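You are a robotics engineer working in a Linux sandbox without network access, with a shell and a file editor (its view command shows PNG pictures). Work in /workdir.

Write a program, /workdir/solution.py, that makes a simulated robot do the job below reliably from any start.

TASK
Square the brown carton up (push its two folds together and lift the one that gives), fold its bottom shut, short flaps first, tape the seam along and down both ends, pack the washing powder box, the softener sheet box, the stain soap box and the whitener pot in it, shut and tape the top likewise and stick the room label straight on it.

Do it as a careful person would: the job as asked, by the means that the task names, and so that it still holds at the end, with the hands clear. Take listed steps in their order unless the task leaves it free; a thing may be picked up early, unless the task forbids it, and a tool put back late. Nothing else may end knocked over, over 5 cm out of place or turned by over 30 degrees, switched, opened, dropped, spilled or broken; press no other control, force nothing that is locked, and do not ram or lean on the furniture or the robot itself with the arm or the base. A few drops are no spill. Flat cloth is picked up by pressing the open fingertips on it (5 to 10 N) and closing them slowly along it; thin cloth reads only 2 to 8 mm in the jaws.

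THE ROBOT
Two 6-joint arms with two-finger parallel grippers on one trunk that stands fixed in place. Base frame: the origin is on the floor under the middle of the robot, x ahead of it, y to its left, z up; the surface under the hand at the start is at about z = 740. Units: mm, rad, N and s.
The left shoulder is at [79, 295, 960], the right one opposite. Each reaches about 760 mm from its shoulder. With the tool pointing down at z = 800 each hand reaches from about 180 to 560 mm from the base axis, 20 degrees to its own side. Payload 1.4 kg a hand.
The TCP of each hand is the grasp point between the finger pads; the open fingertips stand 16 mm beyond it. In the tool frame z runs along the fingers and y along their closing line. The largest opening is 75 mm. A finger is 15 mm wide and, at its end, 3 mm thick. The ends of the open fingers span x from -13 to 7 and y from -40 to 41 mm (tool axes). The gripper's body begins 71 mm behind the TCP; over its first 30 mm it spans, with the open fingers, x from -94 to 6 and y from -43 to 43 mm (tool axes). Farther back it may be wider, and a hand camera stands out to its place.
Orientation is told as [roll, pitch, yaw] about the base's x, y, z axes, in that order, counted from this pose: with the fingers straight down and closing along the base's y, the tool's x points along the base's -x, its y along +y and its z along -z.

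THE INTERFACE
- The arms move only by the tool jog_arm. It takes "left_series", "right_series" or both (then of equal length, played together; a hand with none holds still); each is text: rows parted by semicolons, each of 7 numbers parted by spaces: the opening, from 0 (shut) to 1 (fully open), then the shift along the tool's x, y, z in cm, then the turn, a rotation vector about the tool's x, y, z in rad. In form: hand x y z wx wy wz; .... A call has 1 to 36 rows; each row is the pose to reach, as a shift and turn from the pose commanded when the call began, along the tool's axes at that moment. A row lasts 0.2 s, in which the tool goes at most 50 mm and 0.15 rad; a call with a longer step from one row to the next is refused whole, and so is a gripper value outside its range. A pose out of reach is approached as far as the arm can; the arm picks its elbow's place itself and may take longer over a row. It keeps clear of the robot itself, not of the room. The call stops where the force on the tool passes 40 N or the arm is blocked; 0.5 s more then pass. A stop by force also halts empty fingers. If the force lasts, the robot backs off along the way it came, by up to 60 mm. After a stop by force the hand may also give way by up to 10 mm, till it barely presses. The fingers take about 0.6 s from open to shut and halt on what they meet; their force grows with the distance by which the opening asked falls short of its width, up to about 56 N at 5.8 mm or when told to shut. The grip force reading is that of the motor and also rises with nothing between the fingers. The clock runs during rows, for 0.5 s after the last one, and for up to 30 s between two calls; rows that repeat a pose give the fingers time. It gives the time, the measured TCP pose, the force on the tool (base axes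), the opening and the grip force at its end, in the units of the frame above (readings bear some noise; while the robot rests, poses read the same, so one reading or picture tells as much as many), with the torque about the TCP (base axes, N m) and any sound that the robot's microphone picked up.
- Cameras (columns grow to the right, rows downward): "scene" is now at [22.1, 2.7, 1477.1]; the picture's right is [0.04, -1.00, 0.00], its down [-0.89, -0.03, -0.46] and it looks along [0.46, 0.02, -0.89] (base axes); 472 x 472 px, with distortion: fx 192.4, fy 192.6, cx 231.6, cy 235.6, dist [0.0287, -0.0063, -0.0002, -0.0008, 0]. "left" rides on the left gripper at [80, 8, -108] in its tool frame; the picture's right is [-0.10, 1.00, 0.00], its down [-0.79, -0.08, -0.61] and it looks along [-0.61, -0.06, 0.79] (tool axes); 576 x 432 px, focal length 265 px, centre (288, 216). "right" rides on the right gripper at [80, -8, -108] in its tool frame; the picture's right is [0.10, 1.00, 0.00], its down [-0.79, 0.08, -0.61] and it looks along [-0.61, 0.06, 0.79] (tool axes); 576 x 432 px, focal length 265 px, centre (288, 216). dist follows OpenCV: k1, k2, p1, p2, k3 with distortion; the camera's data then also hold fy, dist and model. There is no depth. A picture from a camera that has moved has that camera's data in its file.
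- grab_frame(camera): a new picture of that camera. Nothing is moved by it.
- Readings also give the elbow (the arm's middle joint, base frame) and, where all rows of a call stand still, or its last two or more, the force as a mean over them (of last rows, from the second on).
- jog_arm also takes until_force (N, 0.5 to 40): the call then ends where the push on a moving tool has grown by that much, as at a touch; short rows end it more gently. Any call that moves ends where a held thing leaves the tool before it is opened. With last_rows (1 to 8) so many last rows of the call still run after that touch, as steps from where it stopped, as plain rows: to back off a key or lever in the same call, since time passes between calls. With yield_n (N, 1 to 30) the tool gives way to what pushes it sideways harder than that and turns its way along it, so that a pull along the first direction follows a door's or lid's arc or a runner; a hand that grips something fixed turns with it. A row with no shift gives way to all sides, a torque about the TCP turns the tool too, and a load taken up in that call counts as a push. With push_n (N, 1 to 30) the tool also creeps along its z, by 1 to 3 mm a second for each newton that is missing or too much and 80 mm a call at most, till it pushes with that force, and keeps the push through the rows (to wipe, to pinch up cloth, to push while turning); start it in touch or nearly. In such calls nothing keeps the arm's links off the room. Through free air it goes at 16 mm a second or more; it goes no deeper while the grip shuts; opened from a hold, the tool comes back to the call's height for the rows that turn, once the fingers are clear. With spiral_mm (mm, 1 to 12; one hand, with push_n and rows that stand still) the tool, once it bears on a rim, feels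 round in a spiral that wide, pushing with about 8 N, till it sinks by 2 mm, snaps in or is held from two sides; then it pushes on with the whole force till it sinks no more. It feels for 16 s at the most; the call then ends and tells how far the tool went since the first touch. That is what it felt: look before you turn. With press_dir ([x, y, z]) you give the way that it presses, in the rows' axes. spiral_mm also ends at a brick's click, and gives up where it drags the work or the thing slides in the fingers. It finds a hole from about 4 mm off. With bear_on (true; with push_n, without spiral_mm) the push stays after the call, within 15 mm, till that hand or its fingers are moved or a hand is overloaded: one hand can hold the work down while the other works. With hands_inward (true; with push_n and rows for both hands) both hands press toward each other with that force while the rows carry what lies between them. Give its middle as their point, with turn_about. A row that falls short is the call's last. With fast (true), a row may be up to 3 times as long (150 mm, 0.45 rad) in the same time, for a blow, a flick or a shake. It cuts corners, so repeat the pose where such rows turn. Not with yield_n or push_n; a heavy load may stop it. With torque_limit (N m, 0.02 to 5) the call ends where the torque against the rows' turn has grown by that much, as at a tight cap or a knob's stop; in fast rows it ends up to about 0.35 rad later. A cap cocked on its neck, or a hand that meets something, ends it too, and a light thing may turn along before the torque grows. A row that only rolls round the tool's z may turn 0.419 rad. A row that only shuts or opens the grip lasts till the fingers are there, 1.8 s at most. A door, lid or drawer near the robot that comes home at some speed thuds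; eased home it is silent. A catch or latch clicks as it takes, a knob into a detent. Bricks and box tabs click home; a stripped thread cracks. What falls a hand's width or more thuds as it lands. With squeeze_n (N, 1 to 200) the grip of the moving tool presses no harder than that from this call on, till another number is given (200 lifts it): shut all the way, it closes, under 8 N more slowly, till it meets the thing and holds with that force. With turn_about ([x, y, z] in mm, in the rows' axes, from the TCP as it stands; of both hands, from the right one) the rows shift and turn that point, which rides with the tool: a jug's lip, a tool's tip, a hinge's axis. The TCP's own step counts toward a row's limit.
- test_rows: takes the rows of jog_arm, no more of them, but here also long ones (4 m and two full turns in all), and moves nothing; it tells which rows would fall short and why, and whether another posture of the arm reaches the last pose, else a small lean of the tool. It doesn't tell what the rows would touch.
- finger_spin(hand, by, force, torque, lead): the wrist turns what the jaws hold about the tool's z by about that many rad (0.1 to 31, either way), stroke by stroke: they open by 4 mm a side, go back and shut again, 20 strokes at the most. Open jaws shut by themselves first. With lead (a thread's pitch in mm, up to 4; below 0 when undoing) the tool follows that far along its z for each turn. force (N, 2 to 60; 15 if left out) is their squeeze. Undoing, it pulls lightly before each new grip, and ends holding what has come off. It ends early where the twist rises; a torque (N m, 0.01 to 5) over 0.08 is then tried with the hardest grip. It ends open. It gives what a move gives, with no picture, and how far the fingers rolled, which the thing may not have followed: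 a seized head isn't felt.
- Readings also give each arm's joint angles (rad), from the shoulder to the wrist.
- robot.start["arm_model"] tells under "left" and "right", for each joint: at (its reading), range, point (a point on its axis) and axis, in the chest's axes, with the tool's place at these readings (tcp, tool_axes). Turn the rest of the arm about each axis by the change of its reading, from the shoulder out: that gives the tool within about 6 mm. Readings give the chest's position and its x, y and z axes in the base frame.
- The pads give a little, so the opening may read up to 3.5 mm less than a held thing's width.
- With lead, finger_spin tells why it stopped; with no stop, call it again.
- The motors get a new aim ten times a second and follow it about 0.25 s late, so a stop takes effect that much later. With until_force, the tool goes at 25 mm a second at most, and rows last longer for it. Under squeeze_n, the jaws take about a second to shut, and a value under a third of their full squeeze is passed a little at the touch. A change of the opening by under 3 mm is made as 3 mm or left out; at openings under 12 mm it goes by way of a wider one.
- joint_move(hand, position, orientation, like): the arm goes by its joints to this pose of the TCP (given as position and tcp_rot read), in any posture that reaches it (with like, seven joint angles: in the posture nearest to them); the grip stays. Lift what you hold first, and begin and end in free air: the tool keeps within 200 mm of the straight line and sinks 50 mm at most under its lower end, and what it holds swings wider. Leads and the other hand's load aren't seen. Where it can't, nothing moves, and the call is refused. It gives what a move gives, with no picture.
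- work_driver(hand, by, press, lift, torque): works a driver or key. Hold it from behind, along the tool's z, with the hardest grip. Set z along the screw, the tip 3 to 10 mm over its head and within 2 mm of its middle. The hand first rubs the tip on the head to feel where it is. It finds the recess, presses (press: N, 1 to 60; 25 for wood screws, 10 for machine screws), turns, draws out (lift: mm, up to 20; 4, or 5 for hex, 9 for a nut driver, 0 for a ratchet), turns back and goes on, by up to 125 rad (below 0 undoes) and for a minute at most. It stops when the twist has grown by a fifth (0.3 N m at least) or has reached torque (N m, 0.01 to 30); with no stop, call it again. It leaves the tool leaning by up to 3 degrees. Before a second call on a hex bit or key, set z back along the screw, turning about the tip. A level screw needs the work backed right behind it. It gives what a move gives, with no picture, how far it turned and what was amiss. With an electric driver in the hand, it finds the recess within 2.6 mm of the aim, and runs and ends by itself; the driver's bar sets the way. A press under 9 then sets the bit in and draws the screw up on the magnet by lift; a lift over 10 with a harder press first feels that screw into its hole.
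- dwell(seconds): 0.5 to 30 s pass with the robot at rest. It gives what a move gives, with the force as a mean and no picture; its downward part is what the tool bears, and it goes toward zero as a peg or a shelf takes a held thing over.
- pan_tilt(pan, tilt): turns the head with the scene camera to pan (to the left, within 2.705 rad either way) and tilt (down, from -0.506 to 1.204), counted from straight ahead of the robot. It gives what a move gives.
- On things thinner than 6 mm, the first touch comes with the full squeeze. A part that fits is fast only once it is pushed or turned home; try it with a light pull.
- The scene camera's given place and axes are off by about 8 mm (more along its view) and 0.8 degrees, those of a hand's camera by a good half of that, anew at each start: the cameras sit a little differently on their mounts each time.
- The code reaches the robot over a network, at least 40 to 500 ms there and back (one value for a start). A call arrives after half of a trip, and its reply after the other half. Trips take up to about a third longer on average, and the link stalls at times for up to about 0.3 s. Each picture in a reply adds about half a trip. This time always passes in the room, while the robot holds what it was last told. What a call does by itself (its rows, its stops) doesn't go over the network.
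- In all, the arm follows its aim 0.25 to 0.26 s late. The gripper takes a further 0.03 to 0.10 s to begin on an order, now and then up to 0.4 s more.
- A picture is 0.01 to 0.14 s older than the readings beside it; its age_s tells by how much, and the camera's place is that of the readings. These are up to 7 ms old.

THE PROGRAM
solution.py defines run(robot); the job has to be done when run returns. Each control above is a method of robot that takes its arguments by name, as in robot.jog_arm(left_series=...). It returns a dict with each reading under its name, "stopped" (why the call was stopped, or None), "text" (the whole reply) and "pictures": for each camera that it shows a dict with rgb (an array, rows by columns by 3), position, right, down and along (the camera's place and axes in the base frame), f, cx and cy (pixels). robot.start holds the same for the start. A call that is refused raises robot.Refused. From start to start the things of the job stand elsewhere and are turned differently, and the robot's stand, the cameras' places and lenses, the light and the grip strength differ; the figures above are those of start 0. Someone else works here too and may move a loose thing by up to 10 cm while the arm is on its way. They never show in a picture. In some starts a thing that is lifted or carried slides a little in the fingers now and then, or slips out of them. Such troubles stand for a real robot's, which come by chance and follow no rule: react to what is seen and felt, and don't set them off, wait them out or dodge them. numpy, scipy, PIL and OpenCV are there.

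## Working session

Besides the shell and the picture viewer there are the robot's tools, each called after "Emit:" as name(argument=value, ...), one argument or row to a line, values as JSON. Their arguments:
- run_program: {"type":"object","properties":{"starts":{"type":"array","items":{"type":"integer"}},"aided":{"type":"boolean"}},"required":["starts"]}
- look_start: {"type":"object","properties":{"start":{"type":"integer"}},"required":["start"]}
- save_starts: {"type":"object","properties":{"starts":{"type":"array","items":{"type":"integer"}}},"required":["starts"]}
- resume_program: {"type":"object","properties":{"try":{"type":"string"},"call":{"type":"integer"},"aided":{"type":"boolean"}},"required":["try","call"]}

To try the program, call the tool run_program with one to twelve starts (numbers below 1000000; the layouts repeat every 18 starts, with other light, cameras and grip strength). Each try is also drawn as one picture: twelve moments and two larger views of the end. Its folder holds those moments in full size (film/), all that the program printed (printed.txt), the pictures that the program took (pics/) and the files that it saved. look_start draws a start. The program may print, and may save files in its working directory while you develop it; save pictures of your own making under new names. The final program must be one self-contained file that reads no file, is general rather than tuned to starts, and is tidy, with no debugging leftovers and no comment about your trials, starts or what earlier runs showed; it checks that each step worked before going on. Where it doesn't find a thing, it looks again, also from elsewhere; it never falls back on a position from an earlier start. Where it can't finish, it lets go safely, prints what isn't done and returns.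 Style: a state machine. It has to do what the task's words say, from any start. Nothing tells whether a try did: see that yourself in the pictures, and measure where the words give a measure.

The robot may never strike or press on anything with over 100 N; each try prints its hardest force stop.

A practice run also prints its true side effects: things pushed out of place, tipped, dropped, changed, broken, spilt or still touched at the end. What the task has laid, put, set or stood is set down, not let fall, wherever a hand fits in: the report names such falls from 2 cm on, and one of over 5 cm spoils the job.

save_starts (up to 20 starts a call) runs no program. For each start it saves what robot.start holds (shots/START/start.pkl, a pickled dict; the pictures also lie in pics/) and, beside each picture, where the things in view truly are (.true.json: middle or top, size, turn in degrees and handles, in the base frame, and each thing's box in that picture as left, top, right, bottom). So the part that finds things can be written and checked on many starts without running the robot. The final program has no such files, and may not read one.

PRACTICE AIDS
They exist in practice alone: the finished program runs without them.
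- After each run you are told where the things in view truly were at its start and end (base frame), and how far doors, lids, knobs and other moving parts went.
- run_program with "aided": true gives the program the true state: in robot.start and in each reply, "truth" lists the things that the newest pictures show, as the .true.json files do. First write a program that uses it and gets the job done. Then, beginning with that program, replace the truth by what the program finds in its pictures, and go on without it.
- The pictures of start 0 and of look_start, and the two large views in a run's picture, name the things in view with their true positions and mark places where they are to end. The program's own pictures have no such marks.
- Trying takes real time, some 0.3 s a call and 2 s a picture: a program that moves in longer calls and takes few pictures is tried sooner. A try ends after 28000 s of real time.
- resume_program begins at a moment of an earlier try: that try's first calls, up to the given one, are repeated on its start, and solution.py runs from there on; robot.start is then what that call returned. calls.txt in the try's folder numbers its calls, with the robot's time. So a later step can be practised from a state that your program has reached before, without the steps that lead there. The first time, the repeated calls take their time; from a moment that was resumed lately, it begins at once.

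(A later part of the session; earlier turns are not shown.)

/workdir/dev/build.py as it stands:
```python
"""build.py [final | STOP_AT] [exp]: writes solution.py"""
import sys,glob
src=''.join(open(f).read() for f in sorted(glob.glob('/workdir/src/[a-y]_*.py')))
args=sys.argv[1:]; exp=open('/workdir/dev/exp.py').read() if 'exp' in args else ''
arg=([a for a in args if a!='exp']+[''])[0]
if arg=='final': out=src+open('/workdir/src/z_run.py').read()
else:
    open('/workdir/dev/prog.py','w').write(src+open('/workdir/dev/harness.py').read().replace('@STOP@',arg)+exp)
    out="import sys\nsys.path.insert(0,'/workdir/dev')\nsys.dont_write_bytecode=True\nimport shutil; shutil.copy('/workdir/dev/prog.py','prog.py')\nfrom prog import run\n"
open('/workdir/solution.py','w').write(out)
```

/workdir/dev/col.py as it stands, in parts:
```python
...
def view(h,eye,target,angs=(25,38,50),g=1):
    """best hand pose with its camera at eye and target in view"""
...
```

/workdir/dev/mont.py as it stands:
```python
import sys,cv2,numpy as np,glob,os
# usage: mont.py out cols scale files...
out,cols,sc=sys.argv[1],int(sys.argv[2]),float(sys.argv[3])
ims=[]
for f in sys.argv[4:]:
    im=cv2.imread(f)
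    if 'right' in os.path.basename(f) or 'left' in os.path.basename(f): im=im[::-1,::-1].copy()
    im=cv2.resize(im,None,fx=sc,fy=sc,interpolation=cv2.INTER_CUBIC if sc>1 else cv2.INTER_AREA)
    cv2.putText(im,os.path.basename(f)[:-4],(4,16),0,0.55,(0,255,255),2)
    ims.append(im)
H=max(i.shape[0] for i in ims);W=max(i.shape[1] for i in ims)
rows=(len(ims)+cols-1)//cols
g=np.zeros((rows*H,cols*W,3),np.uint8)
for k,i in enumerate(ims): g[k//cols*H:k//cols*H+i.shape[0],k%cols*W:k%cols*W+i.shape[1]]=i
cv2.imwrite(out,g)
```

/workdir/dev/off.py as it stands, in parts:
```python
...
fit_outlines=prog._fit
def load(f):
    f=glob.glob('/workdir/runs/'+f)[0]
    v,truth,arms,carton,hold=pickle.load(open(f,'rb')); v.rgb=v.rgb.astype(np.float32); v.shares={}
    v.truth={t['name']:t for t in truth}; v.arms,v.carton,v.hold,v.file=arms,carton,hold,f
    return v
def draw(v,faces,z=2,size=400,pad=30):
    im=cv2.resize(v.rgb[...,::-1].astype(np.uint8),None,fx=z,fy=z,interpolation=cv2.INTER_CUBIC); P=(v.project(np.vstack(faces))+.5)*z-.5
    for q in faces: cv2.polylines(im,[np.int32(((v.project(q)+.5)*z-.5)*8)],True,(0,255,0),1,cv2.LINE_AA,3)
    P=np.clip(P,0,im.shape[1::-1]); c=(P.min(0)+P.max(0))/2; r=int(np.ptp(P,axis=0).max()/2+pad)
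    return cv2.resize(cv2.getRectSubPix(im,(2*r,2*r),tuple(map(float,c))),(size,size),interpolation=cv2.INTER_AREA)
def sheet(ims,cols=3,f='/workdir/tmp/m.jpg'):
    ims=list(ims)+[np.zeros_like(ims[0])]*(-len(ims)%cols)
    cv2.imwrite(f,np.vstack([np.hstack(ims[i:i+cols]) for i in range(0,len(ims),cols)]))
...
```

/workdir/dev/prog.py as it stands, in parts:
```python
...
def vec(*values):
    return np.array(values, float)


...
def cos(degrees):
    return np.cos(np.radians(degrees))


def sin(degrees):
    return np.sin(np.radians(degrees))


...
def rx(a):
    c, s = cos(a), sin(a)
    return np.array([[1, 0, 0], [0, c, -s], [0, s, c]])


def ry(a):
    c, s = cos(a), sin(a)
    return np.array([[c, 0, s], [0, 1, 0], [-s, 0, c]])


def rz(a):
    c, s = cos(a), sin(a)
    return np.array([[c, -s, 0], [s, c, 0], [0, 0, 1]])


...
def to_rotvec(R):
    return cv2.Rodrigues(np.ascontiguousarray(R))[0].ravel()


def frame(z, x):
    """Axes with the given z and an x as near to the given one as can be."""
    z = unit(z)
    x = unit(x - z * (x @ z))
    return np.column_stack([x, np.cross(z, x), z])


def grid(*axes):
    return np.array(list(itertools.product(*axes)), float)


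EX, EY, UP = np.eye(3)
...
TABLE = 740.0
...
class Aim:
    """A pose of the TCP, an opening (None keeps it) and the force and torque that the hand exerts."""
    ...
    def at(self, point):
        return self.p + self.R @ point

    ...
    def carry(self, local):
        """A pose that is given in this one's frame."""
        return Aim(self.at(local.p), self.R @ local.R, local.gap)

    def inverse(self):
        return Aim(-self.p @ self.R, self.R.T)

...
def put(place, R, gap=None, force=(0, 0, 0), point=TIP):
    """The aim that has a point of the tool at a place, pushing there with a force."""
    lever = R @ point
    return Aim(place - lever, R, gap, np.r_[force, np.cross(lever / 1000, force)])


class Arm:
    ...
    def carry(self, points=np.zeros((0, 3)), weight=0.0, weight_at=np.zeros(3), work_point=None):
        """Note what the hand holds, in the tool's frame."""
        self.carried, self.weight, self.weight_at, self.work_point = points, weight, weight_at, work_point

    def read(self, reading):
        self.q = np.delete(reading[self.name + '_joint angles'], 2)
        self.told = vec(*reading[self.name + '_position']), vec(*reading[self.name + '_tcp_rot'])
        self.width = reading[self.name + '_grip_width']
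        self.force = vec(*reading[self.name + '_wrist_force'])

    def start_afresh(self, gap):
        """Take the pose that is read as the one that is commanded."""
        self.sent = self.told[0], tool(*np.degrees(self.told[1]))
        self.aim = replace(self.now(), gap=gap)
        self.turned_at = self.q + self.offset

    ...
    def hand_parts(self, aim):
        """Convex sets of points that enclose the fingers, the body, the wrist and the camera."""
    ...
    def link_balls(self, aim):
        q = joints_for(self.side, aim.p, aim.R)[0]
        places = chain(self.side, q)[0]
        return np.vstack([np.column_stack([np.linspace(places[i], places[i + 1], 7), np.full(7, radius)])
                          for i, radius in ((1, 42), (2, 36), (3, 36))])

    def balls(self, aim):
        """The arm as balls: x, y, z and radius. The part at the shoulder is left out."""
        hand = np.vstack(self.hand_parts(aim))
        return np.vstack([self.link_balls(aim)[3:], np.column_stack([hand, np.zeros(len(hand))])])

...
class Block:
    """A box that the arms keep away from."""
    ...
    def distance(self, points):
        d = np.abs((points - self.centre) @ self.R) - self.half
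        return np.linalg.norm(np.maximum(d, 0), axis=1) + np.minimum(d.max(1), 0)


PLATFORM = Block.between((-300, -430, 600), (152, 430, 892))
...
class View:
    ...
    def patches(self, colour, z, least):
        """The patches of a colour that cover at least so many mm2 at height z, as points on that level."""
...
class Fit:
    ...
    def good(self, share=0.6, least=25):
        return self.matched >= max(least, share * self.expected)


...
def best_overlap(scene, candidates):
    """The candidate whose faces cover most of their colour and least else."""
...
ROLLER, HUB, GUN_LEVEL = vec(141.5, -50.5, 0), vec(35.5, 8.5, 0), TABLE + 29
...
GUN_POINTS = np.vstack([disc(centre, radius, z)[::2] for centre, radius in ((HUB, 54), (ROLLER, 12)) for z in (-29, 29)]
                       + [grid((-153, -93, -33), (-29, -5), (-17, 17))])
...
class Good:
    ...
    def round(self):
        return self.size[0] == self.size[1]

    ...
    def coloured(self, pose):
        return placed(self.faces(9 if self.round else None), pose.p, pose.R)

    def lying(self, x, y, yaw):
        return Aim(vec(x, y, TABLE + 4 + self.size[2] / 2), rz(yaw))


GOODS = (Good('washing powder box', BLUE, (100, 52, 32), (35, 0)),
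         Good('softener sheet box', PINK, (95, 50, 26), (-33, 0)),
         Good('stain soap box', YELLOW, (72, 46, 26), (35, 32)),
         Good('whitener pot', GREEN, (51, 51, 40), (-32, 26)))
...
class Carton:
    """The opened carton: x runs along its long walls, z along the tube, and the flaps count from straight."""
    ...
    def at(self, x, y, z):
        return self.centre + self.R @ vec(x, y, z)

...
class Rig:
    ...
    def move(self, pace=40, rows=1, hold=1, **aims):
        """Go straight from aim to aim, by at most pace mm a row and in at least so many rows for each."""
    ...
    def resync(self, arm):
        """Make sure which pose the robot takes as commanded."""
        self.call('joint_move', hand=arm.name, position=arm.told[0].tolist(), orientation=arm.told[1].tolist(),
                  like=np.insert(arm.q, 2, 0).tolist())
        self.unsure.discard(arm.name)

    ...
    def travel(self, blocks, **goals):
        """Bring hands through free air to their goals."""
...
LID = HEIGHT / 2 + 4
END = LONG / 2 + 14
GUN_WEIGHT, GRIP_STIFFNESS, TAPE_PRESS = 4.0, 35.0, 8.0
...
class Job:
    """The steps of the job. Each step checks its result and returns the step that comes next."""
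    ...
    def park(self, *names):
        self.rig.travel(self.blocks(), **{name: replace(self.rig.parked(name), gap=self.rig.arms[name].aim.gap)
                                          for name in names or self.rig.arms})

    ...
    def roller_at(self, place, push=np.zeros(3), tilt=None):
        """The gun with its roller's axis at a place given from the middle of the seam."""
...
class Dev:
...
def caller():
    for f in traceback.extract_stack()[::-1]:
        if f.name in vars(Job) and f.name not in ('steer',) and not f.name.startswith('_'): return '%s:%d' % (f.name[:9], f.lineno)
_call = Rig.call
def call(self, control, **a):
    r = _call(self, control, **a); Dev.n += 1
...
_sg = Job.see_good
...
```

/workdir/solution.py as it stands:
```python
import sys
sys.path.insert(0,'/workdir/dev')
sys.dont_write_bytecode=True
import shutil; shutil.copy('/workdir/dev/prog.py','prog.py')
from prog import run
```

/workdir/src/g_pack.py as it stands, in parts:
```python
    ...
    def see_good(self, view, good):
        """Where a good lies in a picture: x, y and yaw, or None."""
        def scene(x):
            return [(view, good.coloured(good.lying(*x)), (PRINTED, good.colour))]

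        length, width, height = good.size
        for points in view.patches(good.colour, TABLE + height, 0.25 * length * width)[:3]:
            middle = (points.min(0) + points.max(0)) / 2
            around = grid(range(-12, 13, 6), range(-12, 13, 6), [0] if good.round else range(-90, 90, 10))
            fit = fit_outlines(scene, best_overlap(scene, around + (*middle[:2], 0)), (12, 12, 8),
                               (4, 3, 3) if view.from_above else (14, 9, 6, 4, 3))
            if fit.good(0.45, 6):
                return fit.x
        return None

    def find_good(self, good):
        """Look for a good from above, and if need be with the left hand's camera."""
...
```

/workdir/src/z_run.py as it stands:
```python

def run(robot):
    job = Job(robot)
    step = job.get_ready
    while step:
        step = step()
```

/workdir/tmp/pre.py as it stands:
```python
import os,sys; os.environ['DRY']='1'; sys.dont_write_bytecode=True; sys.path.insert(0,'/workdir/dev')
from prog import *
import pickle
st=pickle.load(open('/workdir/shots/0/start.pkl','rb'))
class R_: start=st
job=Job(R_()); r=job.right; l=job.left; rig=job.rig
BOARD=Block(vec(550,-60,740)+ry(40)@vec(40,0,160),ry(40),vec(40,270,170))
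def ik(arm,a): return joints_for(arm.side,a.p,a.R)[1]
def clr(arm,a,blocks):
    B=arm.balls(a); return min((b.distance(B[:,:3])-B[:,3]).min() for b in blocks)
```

```bash
cd /workdir && cat > tmp/s1.py <<'E'
exec(open('/workdir/tmp/pre.py').read())
import prog
r.width=22
def board(x): return Block(vec(x,-60,740)+ry(40)@vec(40,0,160),ry(40),vec(40,270,170))
def rm(arm,a,b): B=arm.balls(a); return (b.distance(B[:,:3])-B[:,3]).min()
def parts(arm,a,b):
    L=arm.link_balls(a); return [int((b.distance(L[s,:3])-L[s,3]).min()) for s in (slice(3,7),slice(7,14),slice(14,21))]+[int(b.distance(p).min()) for p in arm.hand_parts(a)[2:]]
for hx,t in ((-50,15),(-50,25),(-50,5),(-62,15)):
  G=Aim(vec(hx,-17,0) + 8 * vec(sin(t), 0, -cos(t)), frame(vec(sin(t), 0, -cos(t)), EX))
  job.hold=hold=G.inverse(); r.carry(hold.p + GUN_POINTS @ hold.R.T, GUN_WEIGHT, hold.at(20 * EX), hold.at(ROLLER))
  for psi,cx,cy in ((-10,400,-25),(-20,400,-25),(-20,410,-25),(-30,415,-25),(-45,420,-25),(-60,420,-40)):
        job.carton=Carton(vec(cx,cy,TABLE+LID),rz(psi))
        near=[job.roller_at(vec(-END,0,z),8*EX) for z in (-13,-54)]+[job.roller_at(vec(-END,0,-54),8*EX,55)]
        far=[job.roller_at(vec(END+d,0,z)) for d,z in ((24,-20),(18,-50),(0,-54),(0,-13),(-20,12))]
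        print(hx,t,psi,cx,cy,'ik %.2f %.2f'%(min(ik(r,a) for a in near),min(ik(r,a) for a in far)),parts(r,near[1],PLATFORM),'board %d'%min(rm(r,a,board(540)) for a in far))
E
python tmp/s1.py
```

```text
-50 15 -10 400 -25 ik 0.08 0.45 [157, 67, 55, 13, 51, 9, 22] board 8
-50 15 -20 400 -25 ik 0.32 0.57 [156, 68, 55, 13, 51, 7, 24] board 13
-50 15 -20 410 -25 ik 0.32 0.57 [156, 68, 55, 13, 51, 7, 29] board 5
-50 15 -30 415 -25 ik 0.50 0.71 [151, 69, 55, 13, 51, 7, 45] board 11
-50 15 -45 420 -25 ik 0.63 0.95 [138, 73, 55, 17, 51, 10, 73] board 24
-50 15 -60 420 -40 ik 0.46 0.72 [122, 78, 55, 45, 55, 30, 119] board 44
-50 25 -10 400 -25 ik 0.20 0.58 [157, 90, 68, 19, 61, 10, 22] board 8
-50 25 -20 400 -25 ik 0.45 0.69 [157, 94, 68, 19, 61, 6, 24] board 13
-50 25 -20 410 -25 ik 0.44 0.69 [157, 93, 68, 19, 61, 6, 29] board 5
-50 25 -30 415 -25 ik 0.68 0.81 [151, 96, 68, 19, 61, 6, 45] board 11
-50 25 -45 420 -25 ik 0.52 1.02 [137, 103, 68, 23, 61, 11, 73] board 24
-50 25 -60 420 -40 ik 0.37 0.88 [117, 114, 68, 47, 67, 26, 119] board 44
-50 5 -10 400 -25 ik -0.06 0.35 [156, 43, 39, 6, 40, 19, 22] board 8
-50 5 -20 400 -25 ik 0.06 0.49 [153, 43, 39, 6, 40, 10, 24] board 13
-50 5 -20 410 -25 ik 0.06 0.49 [153, 43, 39, 6, 40, 19, 29] board 5
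-50 5 -30 415 -25 ik 0.19 0.64 [148, 44, 39, 6, 40, 21, 45] board 11
-50 5 -45 420 -25 ik 0.40 0.69 [136, 45, 39, 8, 40, 29, 73] board 24
-50 5 -60 420 -40 ik 0.59 0.59 [122, 46, 39, 47, 42, 48, 119] board 44
-62 15 -10 400 -25 ik 0.10 0.45 [157, 74, 62, 20, 58, 14, 22] board 8
-62 15 -20 400 -25 ik 0.34 0.57 [156, 76, 62, 20, 58, 6, 24] board 13
-62 15 -20 410 -25 ik 0.34 0.57 [156, 75, 62, 20, 58, 14, 29] board 5
-62 15 -30 415 -25 ik 0.55 0.71 [151, 77, 62, 20, 58, 14, 45] board 11
-62 15 -45 420 -25 ik 0.61 0.95 [138, 80, 62, 22, 58, 14, 73] board 24
-62 15 -60 420 -40 ik 0.45 0.75 [122, 86, 62, 44, 62, 28, 119] board 44
```

```bash
cd /workdir && cat > dev/exp.py <<'E'

def run(robot):
    global LOG
    LOG = open('log.txt', 'w'); job = Dev.job = Job(robot); rig = job.rig; r = job.right
    rig.unsure.update(rig.arms); job.park()
    for hx, t in ((-50, 15), (-60, 20)):
      G = Aim(vec(hx,-17,0) + 8 * vec(sin(t), 0, -cos(t)), frame(vec(sin(t), 0, -cos(t)), EX)); hold = G.inverse()
      for psi, cx, cy in ((-10, 400, -25), (-10, 415, -25), (-20, 400, -25), (-20, 415, -25), (-20, 430, -25), (-30, 415, -25), (-40, 420, -25)):
        C = Carton(vec(cx, cy, TABLE + LID), rz(psi))
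        def at(z): return put(C.at(-END, 0, LID + z), C.R @ ry(36) @ rx(90) @ hold.R.T, 22, point=hold.at(ROLLER))
        a = at(0); rig.move(right=a)
        p, R = r.sent; zs = list(range(-30, -92, -3))
        s = '; '.join(' '.join('%.5f' % v for v in (22/75, *((at(z).p - p) @ R / 10), *to_rotvec(R.T @ at(z).R))) for z in zs)
        print(hx, t, psi, cx, robot.test_rows(right_series=s)['text'][:230].replace('\n', ' | '))
E
python dev/build.py exp
```

```text
(no output)
```

Emit:
run_program(
  starts=[4],
)

```text
start 4: the program crashed; ended at 11 s after 4 calls; force stops 0; side effects: none; picture: runs/098_start4/film.png
truly, at the start (base frame, mm): brown carton middle [338.0, -48.0, 742.0], turned -110.0 degrees; washing powder box middle [328.0, 229.0, 760.0], turned 9.0 degrees; brown carton inside top [299.0, -34.0, 818.0], turned -110.0 degrees; softener sheet box middle [315.0, 313.0, 757.0], turned 9.0 degrees; stain soap box middle [259.0, 397.0, 757.0], turned 9.0 degrees; whitener pot middle [344.0, 410.0, 764.0], turned 9.0 degrees; room label middle [580.0, -457.0, 815.0], turned -79.0 degrees; brown carton left wall middle [350.0, -15.0, 748.0], turned to 2.0 degrees (shut 90.0, open 0.0); brown carton back wall middle [287.0, -189.0, 751.0], turned to 178.0 degrees (shut 90.0, open 0.0); brown carton front bottom flap middle [257.0, -19.0, 742.0], turned to 0.0 degrees (shut 90.0, open 0.0); brown carton left bottom flap middle [273.0, 13.0, 748.0], turned to 0.0 degrees (shut 90.0, open 0.0); brown carton front top flap middle [419.0, -78.0, 742.0], turned to 0.0 degrees (shut 90.0, open 0.0); brown carton left top flap middle [428.0, -43.0, 748.0], turned to 0.0 degrees (shut 90.0, open 0.0); brown carton back bottom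 flap middle [206.0, -160.0, 751.0], turned to 0.0 degrees (shut 90.0, open 0.0); brown carton back top flap middle [368.0, -219.0, 751.0], turned to 0.0 degrees (shut 90.0, open 0.0); goods tray middle [315.0, 316.0, 746.0], turned 9.0 degrees
truly, at the end (base frame, mm): brown carton middle [338.0, -48.0, 742.0], turned -110.0 degrees; washing powder box middle [328.0, 229.0, 760.0], turned 9.0 degrees; brown carton inside top [299.0, -34.0, 818.0], turned -110.0 degrees; softener sheet box middle [315.0, 313.0, 757.0], turned 9.0 degrees; stain soap box middle [259.0, 397.0, 757.0], turned 9.0 degrees; whitener pot middle [344.0, 410.0, 764.0], turned 9.0 degrees; room label middle [580.0, -457.0, 815.0], turned -79.0 degrees; brown carton back bottom flap middle [206.0, -160.0, 751.0], turned to 0.0 degrees (shut 90.0, open 0.0); brown carton back wall middle [287.0, -189.0, 751.0], turned to 178.0 degrees (shut 90.0, open 0.0); brown carton right top flap middle [353.0, -250.0, 744.0], turned to -0.0 degrees (shut 90.0, open 0.0); goods tray middle [315.0, 316.0, 746.0], turned 9.0 degrees; brown carton back top flap middle [368.0, -219.0, 751.0], turned to 0.0 degrees (shut 90.0, open 0.0); red tape gun middle [348.0, -452.0, 769.0], turned -9.0 degrees; brown carton front bottom flap middle [257.0, -19.0, 742.0], turned to 0.0 degrees (shut 90.0, open 0.0); brown carton front top flap middle [419.0, -78.0, 742.0], turned to 0.0 degrees (shut 90.0, open 0.0); brown carton left bottom flap middle [273.0, 13.0, 748.0], turned to 0.0 degrees (shut 90.0, open 0.0)
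truly, parts that move: brown carton left wall turns from 90 (shut) to 0 (open) degrees: 2 at the start, 2 to 2 on the way, 2 at the end; brown carton back wall turns from 90 (shut) to 0 (open) degrees: 178 at the start, 178 to 178 on the way, 178 at the end; brown carton front bottom flap turns from 90 (shut) to 0 (open) degrees: 0 at the start, 0 to 0 on the way, 0 at the end; brown carton left bottom flap turns from 90 (shut) to 0 (open) degrees: 0 at the start, 0 to 0 on the way, 0 at the end; brown carton front top flap turns from 90 (shut) to 0 (open) degrees: 0 at the start, 0 to 0 on the way, 0 at the end; brown carton left top flap turns from 90 (shut) to 0 (open) degrees: 0 at the start, 0 to 0 on the way, 0 at the end; brown carton back bottom flap turns from 90 (shut) to 0 (open) degrees: 0 at the start, 0 to 0 on the way, 0 at the end; brown carton back top flap turns from 90 (shut) to 0 (open) degrees: 0 at the start, 0 to 0 on the way, 0 at the end
Traceback (most recent call last):
  File "/workdir/dev/prog.py", line 2017, in run
    a = at(0); rig.move(right=a)
               ~~~~~~~~^^^^^^^^^
  File "/workdir/dev/prog.py", line 736, in move
    self.play(steps + steps[-1:] * hold)
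    ~~~~~~~~~^^^^^^^^^^^^^^^^^^^^^^^^^^^
  File "/workdir/dev/prog.py", line 1927, in play
    if not DRY and not caller().startswith(('calibrate', 'park', 'stand_bac')):
                       ^^^^^^^^^^^^^^^^^^^
AttributeError: 'NoneType' object has no attribute 'startswith'
```

```bash
cd /workdir && python - <<'E'
s=open('dev/harness.py').read()
s=s.replace("f.lineno)\n_call","f.lineno)\n    return 'exp'\n_call")
open('dev/harness.py','w').write(s)
E
python dev/build.py exp; grep -n "return 'exp'" dev/prog.py
```

```text
1907:    return 'exp'
```

Emit:
run_program(
  starts=[4],
  aided=true,
)

```text
start 4: the program ran to its end; ended at 26 s after 31 calls; force stops 0; side effects: none; picture: runs/099_start4/film.png
truly, at the start (base frame, mm): brown carton middle [338.0, -48.0, 742.0], turned -110.0 degrees; washing powder box middle [328.0, 229.0, 760.0], turned 9.0 degrees; brown carton inside top [299.0, -34.0, 818.0], turned -110.0 degrees; softener sheet box middle [315.0, 313.0, 757.0], turned 9.0 degrees; stain soap box middle [259.0, 397.0, 757.0], turned 9.0 degrees; whitener pot middle [344.0, 410.0, 764.0], turned 9.0 degrees; room label middle [580.0, -457.0, 815.0], turned -79.0 degrees; brown carton left wall middle [350.0, -15.0, 748.0], turned to 2.0 degrees (shut 90.0, open 0.0); brown carton back wall middle [287.0, -189.0, 751.0], turned to 178.0 degrees (shut 90.0, open 0.0); brown carton front bottom flap middle [257.0, -19.0, 742.0], turned to 0.0 degrees (shut 90.0, open 0.0); brown carton left bottom flap middle [273.0, 13.0, 748.0], turned to 0.0 degrees (shut 90.0, open 0.0); brown carton front top flap middle [419.0, -78.0, 742.0], turned to 0.0 degrees (shut 90.0, open 0.0); brown carton left top flap middle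 [428.0, -43.0, 748.0], turned to 0.0 degrees (shut 90.0, open 0.0); brown carton back bottom flap middle [206.0, -160.0, 751.0], turned to 0.0 degrees (shut 90.0, open 0.0); brown carton back top flap middle [368.0, -219.0, 751.0], turned to 0.0 degrees (shut 90.0, open 0.0); goods tray middle [315.0, 316.0, 746.0], turned 9.0 degrees
truly, at the end (base frame, mm): brown carton middle [338.0, -48.0, 742.0], turned -110.0 degrees; washing powder box middle [328.0, 229.0, 760.0], turned 9.0 degrees; brown carton inside top [299.0, -34.0, 818.0], turned -110.0 degrees; softener sheet box middle [315.0, 313.0, 757.0], turned 9.0 degrees; stain soap box middle [259.0, 397.0, 757.0], turned 9.0 degrees; whitener pot middle [344.0, 410.0, 764.0], turned 9.0 degrees; room label middle [580.0, -457.0, 815.0], turned -79.0 degrees; brown carton right wall middle [275.0, -222.0, 744.0], turned to 2.0 degrees (shut 90.0, open 0.0); brown carton right top flap middle [353.0, -250.0, 744.0], turned to -0.0 degrees (shut 90.0, open 0.0); brown carton back wall middle [287.0, -189.0, 751.0], turned to 178.0 degrees (shut 90.0, open 0.0); brown carton back top flap middle [368.0, -219.0, 751.0], turned to 0.0 degrees (shut 90.0, open 0.0); red tape gun middle [348.0, -452.0, 769.0], turned -9.0 degrees; brown carton back bottom flap middle [206.0, -160.0, 751.0], turned to 0.0 degrees (shut 90.0, open 0.0); goods tray middle [315.0, 316.0, 746.0], turned 9.0 degrees; brown carton front top flap middle [419.0, -78.0, 742.0], turned to 0.0 degrees (shut 90.0, open 0.0); brown carton front bottom flap middle [257.0, -19.0, 742.0], turned to 0.0 degrees (shut 90.0, open 0.0)
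truly, parts that move: brown carton left wall turns from 90 (shut) to 0 (open) degrees: 2 at the start, 2 to 2 on the way, 2 at the end; brown carton back wall turns from 90 (shut) to 0 (open) degrees: 178 at the start, 178 to 178 on the way, 178 at the end; brown carton front bottom flap turns from 90 (shut) to 0 (open) degrees: 0 at the start, 0 to 0 on the way, 0 at the end; brown carton left bottom flap turns from 90 (shut) to 0 (open) degrees: 0 at the start, 0 to 0 on the way, 0 at the end; brown carton front top flap turns from 90 (shut) to 0 (open) degrees: 0 at the start, 0 to 0 on the way, 0 at the end; brown carton left top flap turns from 90 (shut) to 0 (open) degrees: 0 at the start, 0 to 0 on the way, 0 at the end; brown carton back bottom flap turns from 90 (shut) to 0 (open) degrees: 0 at the start, 0 to 0 on the way, 0 at the end; brown carton back top flap turns from 90 (shut) to 0 (open) degrees: 0 at the start, 0 to 0 on the way, 0 at the end
-50 15 -10 400 right hand would fall short: row 1, 2, 3, 4, 5, 6, 7, 8, 9, 10, 11, 12, 13, 14, 15, 16, 17, 18, 19, 20, 21 (row 1: the arm would meet the robot's body; short by 36.0 mm and 0.017 rad; another posture of the arm reaches the last po
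-50 15 -10 415 right hand would fall short: row 1, 2, 3, 4, 5, 6, 7, 8, 9, 10, 11, 12, 13, 14, 15, 16, 17, 18, 19, 20, 21 (row 1: the arm would meet the robot's body; short by 36.0 mm and 0.017 rad; another posture of the arm reaches the last po
-50 15 -20 400 right hand would fall short: row 1, 2, 3, 4, 5, 6, 7, 8, 9, 10, 11, 12, 13, 14, 15, 16, 17, 18, 19, 20, 21 (row 1: the arm would meet the robot's body; short by 33.0 mm and 0.035 rad; another posture of the arm reaches the last po
-50 15 -20 415 right hand would fall short: row 1, 2, 3, 4, 5, 6, 7, 8, 9, 10, 11, 12, 13, 14, 15, 16, 17, 18, 19, 20, 21 (row 1: the arm would meet the robot's body; short by 22.0 mm and 0.035 rad; no clear posture reaches the last pose from he
-50 15 -20 430 right hand would fall short: row 1, 2, 3, 4, 5, 6, 7, 8, 9, 10, 11, 12, 13, 14, 15, 16, 17, 18, 19, 20, 21 (row 1: the arm would meet the robot's body; short by 22.0 mm and 0.035 rad; no clear posture reaches the last pose from he
-50 15 -30 415 right hand would fall short: row 2, 3, 4, 5, 6, 7, 8, 9, 10, 11, 12, 13, 14, 15, 16, 17, 18, 19, 20, 21 (row 2: the arm would meet the robot's body; short by 3.0 mm and 0.0 rad; another posture of the arm reaches the last pose)
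-50 15 -40 420 every row is in reach
-60 20 -10 400 every row is in reach
-60 20 -10 415 every row is in reach
-60 20 -20 400 every row is in reach
-60 20 -20 415 every row is in reach
-60 20 -20 430 right hand would fall short: row 6, 7, 8, 9, 10, 11, 12, 13, 14, 15, 16, 17, 18, 19, 20, 21 (row 6: the arm would meet the robot's body; short by 4.0 mm and 0.0 rad; another posture of the arm reaches the last pose)
-60 20 -30 415 every row is in reach
-60 20 -40 420 every row is in reach
```

```bash
cd /workdir && cut -c1-250 runs/099_start4/log.txt | head -50
```

```text
1 park:952 joint_move  
2 park:952 joint_move  
  # 4 ["right hand out of reach, approached as far as the arm can: row 10 (row 10: the arm would meet the robot's body; short by 9.0 mm and 0.052 ra"]
4 exp r[210,-305,983] e[56,-347,3] r110 w22 F5 mid(312,-118,746) y-110 t0 
  # 5 ["right hand out of reach, approached as far as the arm can: row 1 (row 1: the arm would meet the robot's body; short by 14.0 mm and 0.0 rad)"]
5 exp r[211,-306,983] e[42,-348,3] r110 w22 F3 mid(312,-118,746) y-110 t0 
  # 6 ["right hand out of reach, approached as far as the arm can: row 1 (row 1: the arm would meet the robot's body; short by 21.0 mm and 0.122 rad"]
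6 exp r[210,-306,982] e[41,-389,2] r102 w22 F6 mid(312,-118,746) y-110 t0 
  # 7 ["right hand out of reach, approached as far as the arm can: row 1 (row 1: the arm would meet the robot's body; short by 23.0 mm and 0.07 rad)"]
7 exp r[210,-305,982] e[26,-389,2] r102 w22 F6 mid(312,-118,746) y-110 t0 
  # 8 ["right hand out of reach, approached as far as the arm can: row 1 (row 1: the arm would meet the robot's body; short by 15.0 mm and 0.0 rad)"]
8 exp r[210,-305,981] e[11,-389,1] r102 w22 F5 mid(312,-118,746) y-110 t0 
9 exp r[241,-301,955] e[35,-423,-25] r105 w22 F5 mid(312,-118,746) y-110 t0 
10 exp r[266,-314,917] e[26,-470,-63] r105 w22 F3 mid(312,-118,746) y-110 t0 
11 exp r[191,-300,1040] e[43,-342,56] r104 w22 F6 mid(312,-118,746) y-110 t0 
12 exp r[190,-316,1035] e[27,-358,50] r103 w22 F4 mid(312,-118,746) y-110 t0 
13 exp r[225,-293,1015] e[62,-378,30] r104 w22 F4 mid(312,-118,746) y-110 t0 
14 exp r[221,-309,1004] e[43,-394,19] r104 w22 F6 mid(312,-118,746) y-110 t0 
15 exp r[219,-318,991] e[26,-403,6] r104 w22 F5 mid(312,-118,746) y-110 t0 
16 exp r[247,-301,960] e[47,-426,-24] r105 w22 F5 mid(312,-118,746) y-110 t0 
17 exp r[272,-315,922] e[37,-475,-63] r105 w22 F2 mid(312,-118,746) y-110 t0 
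```

```bash
cd /workdir && python - <<'E'
s=open('src/g_pack.py').read()
a=s.index("        length, width, height = good.size\n        for points in view.patches"); b=s.index("        return None\n\n    def find_good")
s=s[:a]+'''        length, width, height = good.size
        for points in view.patches(good.colour, TABLE + height, 0.06 * length * width)[:3]:
            guess = np.r_[points.mean(0)[:2], 0]
            for step, turns in ((12, range(-90, 90, 15)), (3, (-8, -4, 0, 4, 8))):
                shifts = np.arange(-3, 4) * step
                guess = best_overlap(scene, guess + grid(shifts, shifts, [0] if good.round else turns))
            fit = fit_outlines(scene, guess, (8, 8, 6), (3, 3) if view.from_above else (10, 6, 4, 3))
            if fit.good(0.4, 6):
                return fit.x
'''+s[b:]
open('src/g_pack.py','w').write(s)
s=open('dev/exp.py').read()
s=s.replace("def run(robot):","run0 = run\ndef run(robot):\n    if robot.start['clock'] > 1: return run0(robot)").replace("a = at(0); rig.move(right=a)","a = at(10); rig.travel([], right=a); r.start_afresh(22); rig.resync(r)").replace("range(-30, -92, -3)","range(-30, -82, -3)").replace("['text'][:230]","['text'][10:70]")
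open('dev/exp.py','w').write(s)
E
python dev/build.py shut_top exp; cat > tmp/s2.py <<'E'
exec(open('/workdir/dev/off.py').read())
import time
job=Job.__new__(Job); ims=[]
prog.fit_outlines=prog._fit
for f,gs in (('097*/view_289_left.pkl',(0,1)),('097*/view_311_left.pkl',(1,3)),('097*/view_332_left.pkl',(2,3)),('097*/view_287_scene.pkl',(0,2))):
    v=load(f)
    for g in gs:
        g=GOODS[g]; t=time.time(); x=prog._sg(job,v,g); print(g.name,x,v.truth.get(g.name,{}).get('centre'),round(time.time()-t,1))
        if x is not None: ims.append(draw(v,g.coloured(g.lying(*x)),2 if 'left' in f else 6,250))
sheet(ims,4)
E
python tmp/s2.py
```

```text
washing powder box [324.2 241.2   9.2] [328.0, 229.0, 760.0] 0.2
softener sheet box [301.4 323.    9.2] [315.0, 313.0, 757.0] 0.2
softener sheet box [302.3 324.5   9. ] [315.0, 313.0, 757.0] 0.2
whitener pot [329.2 419.2   1.8] [344.0, 410.0, 764.0] 0.1
stain soap box [241.8 405.5 -80.3] [259.0, 397.0, 757.0] 0.2
whitener pot [326.8 417.9  -0.5] [344.0, 410.0, 764.0] 0.1
washing powder box [329.  236.1  12.1] [328.0, 229.0, 760.0] 0.2
stain soap box [258.5 401.  -81.7] [259.0, 397.0, 757.0] 0.2
```

View /workdir/tmp/m.jpg

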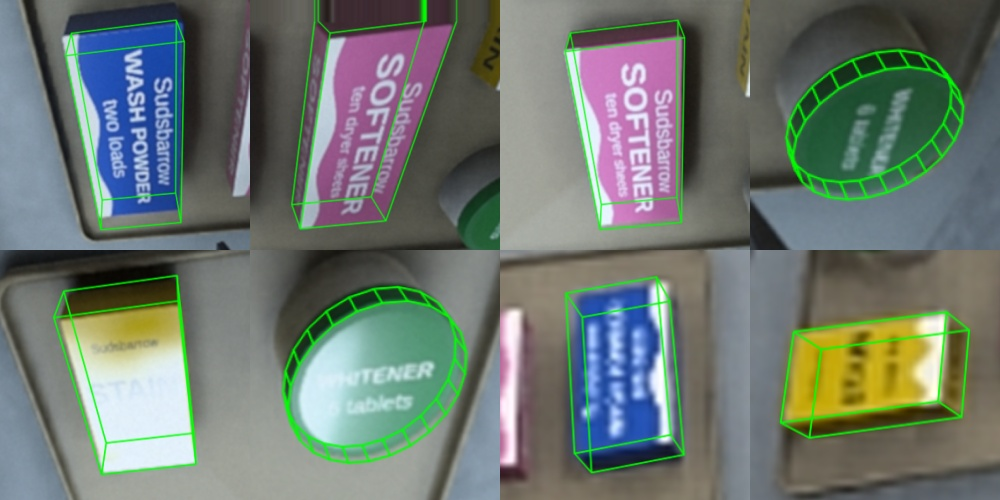

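Emit:
run_program(
  starts=[4],
  aided=true,
)

```text
start 4: the program ran to its end; ended at 56 s after 46 calls; force stops 0; side effects: none; picture: runs/100_start4/film.png
truly, at the start (base frame, mm): brown carton middle [338.0, -48.0, 742.0], turned -110.0 degrees; washing powder box middle [328.0, 229.0, 760.0], turned 9.0 degrees; brown carton inside top [299.0, -34.0, 818.0], turned -110.0 degrees; softener sheet box middle [315.0, 313.0, 757.0], turned 9.0 degrees; stain soap box middle [259.0, 397.0, 757.0], turned 9.0 degrees; whitener pot middle [344.0, 410.0, 764.0], turned 9.0 degrees; room label middle [580.0, -457.0, 815.0], turned -79.0 degrees; brown carton left wall middle [350.0, -15.0, 748.0], turned to 2.0 degrees (shut 90.0, open 0.0); brown carton back wall middle [287.0, -189.0, 751.0], turned to 178.0 degrees (shut 90.0, open 0.0); brown carton front bottom flap middle [257.0, -19.0, 742.0], turned to 0.0 degrees (shut 90.0, open 0.0); brown carton left bottom flap middle [273.0, 13.0, 748.0], turned to 0.0 degrees (shut 90.0, open 0.0); brown carton front top flap middle [419.0, -78.0, 742.0], turned to 0.0 degrees (shut 90.0, open 0.0); brown carton left top flap middle [428.0, -43.0, 748.0], turned to 0.0 degrees (shut 90.0, open 0.0); brown carton back bottom flap middle [206.0, -160.0, 751.0], turned to 0.0 degrees (shut 90.0, open 0.0); brown carton back top flap middle [368.0, -219.0, 751.0], turned to 0.0 degrees (shut 90.0, open 0.0); goods tray middle [315.0, 316.0, 746.0], turned 9.0 degrees
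truly, at the end (base frame, mm): brown carton middle [338.0, -48.0, 742.0], turned -110.0 degrees; washing powder box middle [328.0, 229.0, 760.0], turned 9.0 degrees; brown carton inside top [299.0, -34.0, 818.0], turned -110.0 degrees; softener sheet box middle [315.0, 313.0, 757.0], turned 9.0 degrees; stain soap box middle [259.0, 397.0, 757.0], turned 9.0 degrees; whitener pot middle [344.0, 410.0, 764.0], turned 9.0 degrees; room label middle [580.0, -457.0, 815.0], turned -79.0 degrees; brown carton left bottom flap middle [273.0, 13.0, 748.0], turned to 0.0 degrees (shut 90.0, open 0.0); brown carton front bottom flap middle [257.0, -19.0, 742.0], turned to 0.0 degrees (shut 90.0, open 0.0); goods tray middle [315.0, 316.0, 746.0], turned 9.0 degrees; brown carton left wall middle [350.0, -15.0, 748.0], turned to 2.0 degrees (shut 90.0, open 0.0); brown carton left top flap middle [428.0, -43.0, 748.0], turned to 0.0 degrees (shut 90.0, open 0.0); brown carton front top flap middle [419.0, -78.0, 742.0], turned to 0.0 degrees (shut 90.0, open 0.0); brown carton back bottom flap middle [206.0, -160.0, 751.0], turned to 0.0 degrees (shut 90.0, open 0.0); brown carton back wall middle [287.0, -189.0, 751.0], turned to 178.0 degrees (shut 90.0, open 0.0)
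truly, parts that move: brown carton left wall turns from 90 (shut) to 0 (open) degrees: 2 at the start, 2 to 2 on the way, 2 at the end; brown carton back wall turns from 90 (shut) to 0 (open) degrees: 178 at the start, 178 to 178 on the way, 178 at the end; brown carton front bottom flap turns from 90 (shut) to 0 (open) degrees: 0 at the start, 0 to 0 on the way, 0 at the end; brown carton left bottom flap turns from 90 (shut) to 0 (open) degrees: 0 at the start, 0 to 0 on the way, 0 at the end; brown carton front top flap turns from 90 (shut) to 0 (open) degrees: 0 at the start, 0 to 0 on the way, 0 at the end; brown carton left top flap turns from 90 (shut) to 0 (open) degrees: 0 at the start, 0 to 0 on the way, 0 at the end; brown carton back bottom flap turns from 90 (shut) to 0 (open) degrees: 0 at the start, 0 to 0 on the way, 0 at the end; brown carton back top flap turns from 90 (shut) to 0 (open) degrees: 0 at the start, 0 to 0 on the way, 0 at the end
-50 15 -10 400 is in reach
-50 15 -10 415 is in reach
-50 15 -20 400 is in reach
-50 15 -20 415 is in reach
-50 15 -20 430 is in reach
-50 15 -30 415 is in reach
-50 15 -40 420 is in reach
-60 20 -10 400 is in reach
-60 20 -10 415 is in reach
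-60 20 -20 400 is in reach
-60 20 -20 415 is in reach
-60 20 -20 430 is in reach
-60 20 -30 415 is in reach
-60 20 -40 420 is in reach
```

Emit:
resume_program(
  try="097_start4",
  call=330,
  aided=true,
)

```text
start 4: the program ran to its end; ended at 686 s after 43 calls; force stops 0; side effects: none; picture: runs/101_start4/film.png
truly, at the start (base frame, mm): brown carton middle [338.0, -48.0, 742.0], turned -110.0 degrees; washing powder box middle [328.0, 229.0, 760.0], turned 9.0 degrees; brown carton inside top [299.0, -34.0, 818.0], turned -110.0 degrees; softener sheet box middle [315.0, 313.0, 757.0], turned 9.0 degrees; stain soap box middle [259.0, 397.0, 757.0], turned 9.0 degrees; whitener pot middle [344.0, 410.0, 764.0], turned 9.0 degrees; room label middle [580.0, -457.0, 815.0], turned -79.0 degrees; brown carton left wall middle [350.0, -15.0, 748.0], turned to 2.0 degrees (shut 90.0, open 0.0); brown carton back wall middle [287.0, -189.0, 751.0], turned to 178.0 degrees (shut 90.0, open 0.0); brown carton front bottom flap middle [257.0, -19.0, 742.0], turned to 0.0 degrees (shut 90.0, open 0.0); brown carton left bottom flap middle [273.0, 13.0, 748.0], turned to 0.0 degrees (shut 90.0, open 0.0); brown carton front top flap middle [419.0, -78.0, 742.0], turned to 0.0 degrees (shut 90.0, open 0.0); brown carton left top flap middle [428.0, -43.0, 748.0], turned to 0.0 degrees (shut 90.0, open 0.0); brown carton back bottom flap middle [206.0, -160.0, 751.0], turned to 0.0 degrees (shut 90.0, open 0.0); brown carton back top flap middle [368.0, -219.0, 751.0], turned to 0.0 degrees (shut 90.0, open 0.0); goods tray middle [315.0, 316.0, 746.0], turned 9.0 degrees
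truly, at the end (base frame, mm): brown carton middle [390.0, 43.0, 790.0], turned -2.0 degrees; washing powder box middle [398.0, 3.0, 763.0], turned -3.0 degrees; brown carton inside top [388.0, -34.0, 748.0], turned -2.0 degrees; softener sheet box middle [400.0, -68.0, 759.0], turned -2.0 degrees; stain soap box middle [411.0, 2.0, 792.0], turned 88.0 degrees; whitener pot middle [401.0, -65.0, 792.0], turned 26.0 degrees; room label middle [580.0, -457.0, 815.0], turned -79.0 degrees; brown carton left top flap middle [245.0, -30.0, 855.0], turned to -57.8 degrees (shut 90.0, open 0.0); brown carton front top flap middle [390.0, 42.0, 876.0], turned to 0.3 degrees (shut 90.0, open 0.0); brown carton back top flap middle [388.0, -111.0, 876.0], turned to 0.9 degrees (shut 90.0, open 0.0); brown carton left wall middle [277.0, -31.0, 790.0], turned to 89.0 degrees (shut 90.0, open 0.0); brown carton right top flap middle [503.0, -38.0, 872.0], turned to -2.7 degrees (shut 90.0, open 0.0); red tape gun middle [345.0, -448.0, 769.0], turned 47.0 degrees; brown carton back wall middle [388.0, -111.0, 790.0], turned to 91.0 degrees (shut 90.0, open 0.0); brown carton left bottom flap middle [316.0, -31.0, 746.0], turned to 89.9 degrees (shut 90.0, open 0.0); brown carton front bottom flap middle [389.0, 4.0, 742.0], turned to 90.2 degrees (shut 90.0, open 0.0)
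truly, parts that move: brown carton left wall turns from 90 (shut) to 0 (open) degrees: 2 at the start, 2 to 89 on the way, 89 at the end; brown carton back wall turns from 90 (shut) to 0 (open) degrees: 178 at the start, 91 to 178 on the way, 91 at the end; brown carton front bottom flap turns from 90 (shut) to 0 (open) degrees: 0 at the start, 0 to 90.3 on the way, 90.2 at the end; brown carton left bottom flap turns from 90 (shut) to 0 (open) degrees: 0 at the start, 0 to 89.9 on the way, 89.9 at the end; brown carton front top flap turns from 90 (shut) to 0 (open) degrees: 0 at the start, 0 to 0.3 on the way, 0.3 at the end; brown carton left top flap turns from 90 (shut) to 0 (open) degrees: 0 at the start, -102.9 to 0.6 on the way, -57.8 at the end; brown carton back bottom flap turns from 90 (shut) to 0 (open) degrees: 0 at the start, 0 to 90.3 on the way, 90.2 at the end; brown carton back top flap turns from 90 (shut) to 0 (open) degrees: 0 at the start, 0 to 0.9 on the way, 0.9 at the end
resume 097_start4/ck_330_pack.sig 0.005
pack@330 pack@352 end@373 clock 686 real 111 mid(389,-34,790) y-2 t90 fBf=90 lBf=89 ltf=-57 lw=89 rtf=-2
```

```bash
cd /workdir && cut -c1-150 runs/100_start4/log.txt | head -12; grep -v "^  #" runs/101_start4/log.txt | cut -c1-120 | grep -E "pack:|seen|plan"; ls runs/100_start4/film; python dev/mont.py tmp/m.jpg 2 0.8 $(ls runs/100_start4/film/* | sed -n '3p;12p') $(ls runs/101_start4/pics/*left.png | tail -1) $(ls runs/101_start4/pics/*scene.png | tail -1)
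```

```text
1 park:952 joint_move  
2 park:952 joint_move  
5 exp r[154,42,992] e[0,0,2] r0 w22 F4 mid(312,-118,746) y-110 t0 
6 exp joint_move  
7 exp r[169,42,987] e[0,0,-3] r1 w22 F6 mid(312,-118,746) y-110 t0 
8 exp joint_move  
9 exp r[170,83,985] e[1,-1,-5] r1 w22 F6 mid(312,-118,746) y-110 t0 
10 exp joint_move  
11 exp r[183,83,986] e[-1,-1,-4] r1 w22 F5 mid(312,-118,746) y-110 t0 
12 exp joint_move  
13 exp r[198,83,987] e[-1,-1,-3] r1 w22 F4 mid(312,-118,746) y-110 t0 
14 exp joint_move  
340 pack:1817 l[358,-8,1000] e[-3,-1,3] r1 w46 F15 mid(389,-34,790) y-2 t90 lBf=89 ltf=-57 lw=89 rtf=-2
341 pack:1819 l[392,-7,900] e[1,1,3] r1 w46 F13 mid(389,-34,790) y-2 t90 bBf=90 fBf=90 ltf=-57 lw=89 rtf=-2
342 pack:1820 l[402,7,867] e[0,4,2] r0 w46 F3 mid(389,-34,790) y-2 t90 bBf=90 fBf=90 lw=89 rBf=89 rtf=-2
343 pack:1820 l[405,12,842] e[-1,2,4] r0 w46 F3 mid(389,-34,790) y-2 t90 bBf=90 fBf=90 lBf=89 lw=89 rBf=89 rtf=-2
344 pack:1820 l[407,11,841] e[1,0,5] r1 w46 F2 mid(389,-34,790) y-2 t90 bBf=90 fBf=90 lBf=89 lw=89 rBf=89 rtf=-2
345 pack:1821 l[404,12,815] e[-1,1,4] r1 w46 F3 mid(389,-34,790) y-2 t90 bBf=90 fBf=90 lBf=89 lw=89 rBf=89 rtf=-2
346 pack:1821 l[403,13,797] e[-3,1,0] r1 w46 F2 mid(389,-34,790) y-2 t90 bBf=90 fBf=90 lBf=89 lw=89 rBf=89 rtf=-2
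347 pack:1821 l[405,12,793] e[-2,1,4] r0 w46 F10 mid(389,-34,790) y-2 t90 bBf=90 fBf=90 lBf=89 lw=89 rBf=89 rtf=-2
348 pack:1826 l[401,15,785] e[-4,3,-8] r1 w55 F10 mid(389,-34,790) y-2 t90 bBf=90 fBf=90 lBf=89 lw=89 rBf=89 rtf=-2
349 pack:1827 l[359,-10,994] e[-2,-2,-3] r1 w55 F4 mid(389,-34,790) y-2 t90 fBf=90 lBf=89 ltf=-57 lw=89 rtf=-2
   seen [393.3 -23.2 792. ] yaw -1.3 corner 90.0 [-65,0,0,0] wash[398,3,763]y-3t0 soft[400,-68,759]y-2t3 stai[411,2,792]
361 pack:1817 l[363,-36,1002] e[0,0,3] r1 w50 F12 mid(389,-34,790) y-2 t90 bBf=90 lBf=89 ltf=-57 lw=89 rtf=-2
362 pack:1819 l[395,-35,899] e[-1,2,2] r0 w50 F11 mid(389,-34,790) y-2 t90 bBf=90 fBf=90 ltf=-57 lw=89 rBf=89 rtf=-2
363 pack:1820 l[405,-46,867] e[-1,1,0] r1 w50 F12 mid(389,-34,790) y-2 t90 bBf=90 fBf=90 ltf=-57 lw=89 rBf=89 rtf=-2
364 pack:1820 l[406,-53,842] e[-2,3,1] r1 w50 F12 mid(389,-34,790) y-2 t90 bBf=90 fBf=90 lBf=89 lw=89 rBf=89 rtf=-2
365 pack:1820 l[409,-58,846] e[0,0,5] r1 w50 F13 mid(389,-34,790) y-2 t90 bBf=90 fBf=90 lBf=89 lw=89 rBf=89 rtf=-2
366 pack:1821 l[406,-57,819] e[-2,0,4] r0 w50 F3 mid(389,-34,790) y-2 t90 bBf=90 fBf=90 lBf=89 lw=89 rBf=89 rtf=-2
367 pack:1821 l[407,-56,803] e[-2,1,2] r0 w50 F3 mid(389,-34,790) y-2 t90 bBf=90 fBf=90 lBf=89 lw=89 rBf=89 rtf=-2
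368 pack:1821 l[406,-54,795] e[-3,3,2] r1 w50 F7 mid(389,-34,790) y-2 t90 bBf=90 fBf=90 lBf=89 lw=89 rBf=89 rtf=-2
369 pack:1826 l[406,-53,795] e[0,1,0] r1 w60 F4 mid(389,-34,790) y-2 t90 bBf=90 fBf=90 lBf=89 lw=89 rBf=89 rtf=-2
370 pack:1827 l[362,-37,996] e[-1,-1,-3] r1 w60 F3 mid(389,-34,790) y-2 t90 bBf=90 fBf=90 lBf=89 ltf=-57 lw=89 rtf=-2
   seen [392.9 -22.7 792. ] yaw -1.2 corner 90.0 [-64,0,0,0] wash[398,3,763]y-3t0 soft[400,-68,759]y-2t3 stai[411,2,792]
00_0s.png
01_9s.png
02_17s.png
03_17s.png
04_22s.png
05_28s.png
06_34s.png
07_40s.png
08_46s.png
09_46s.png
10_52s.png
11_56s.png
```

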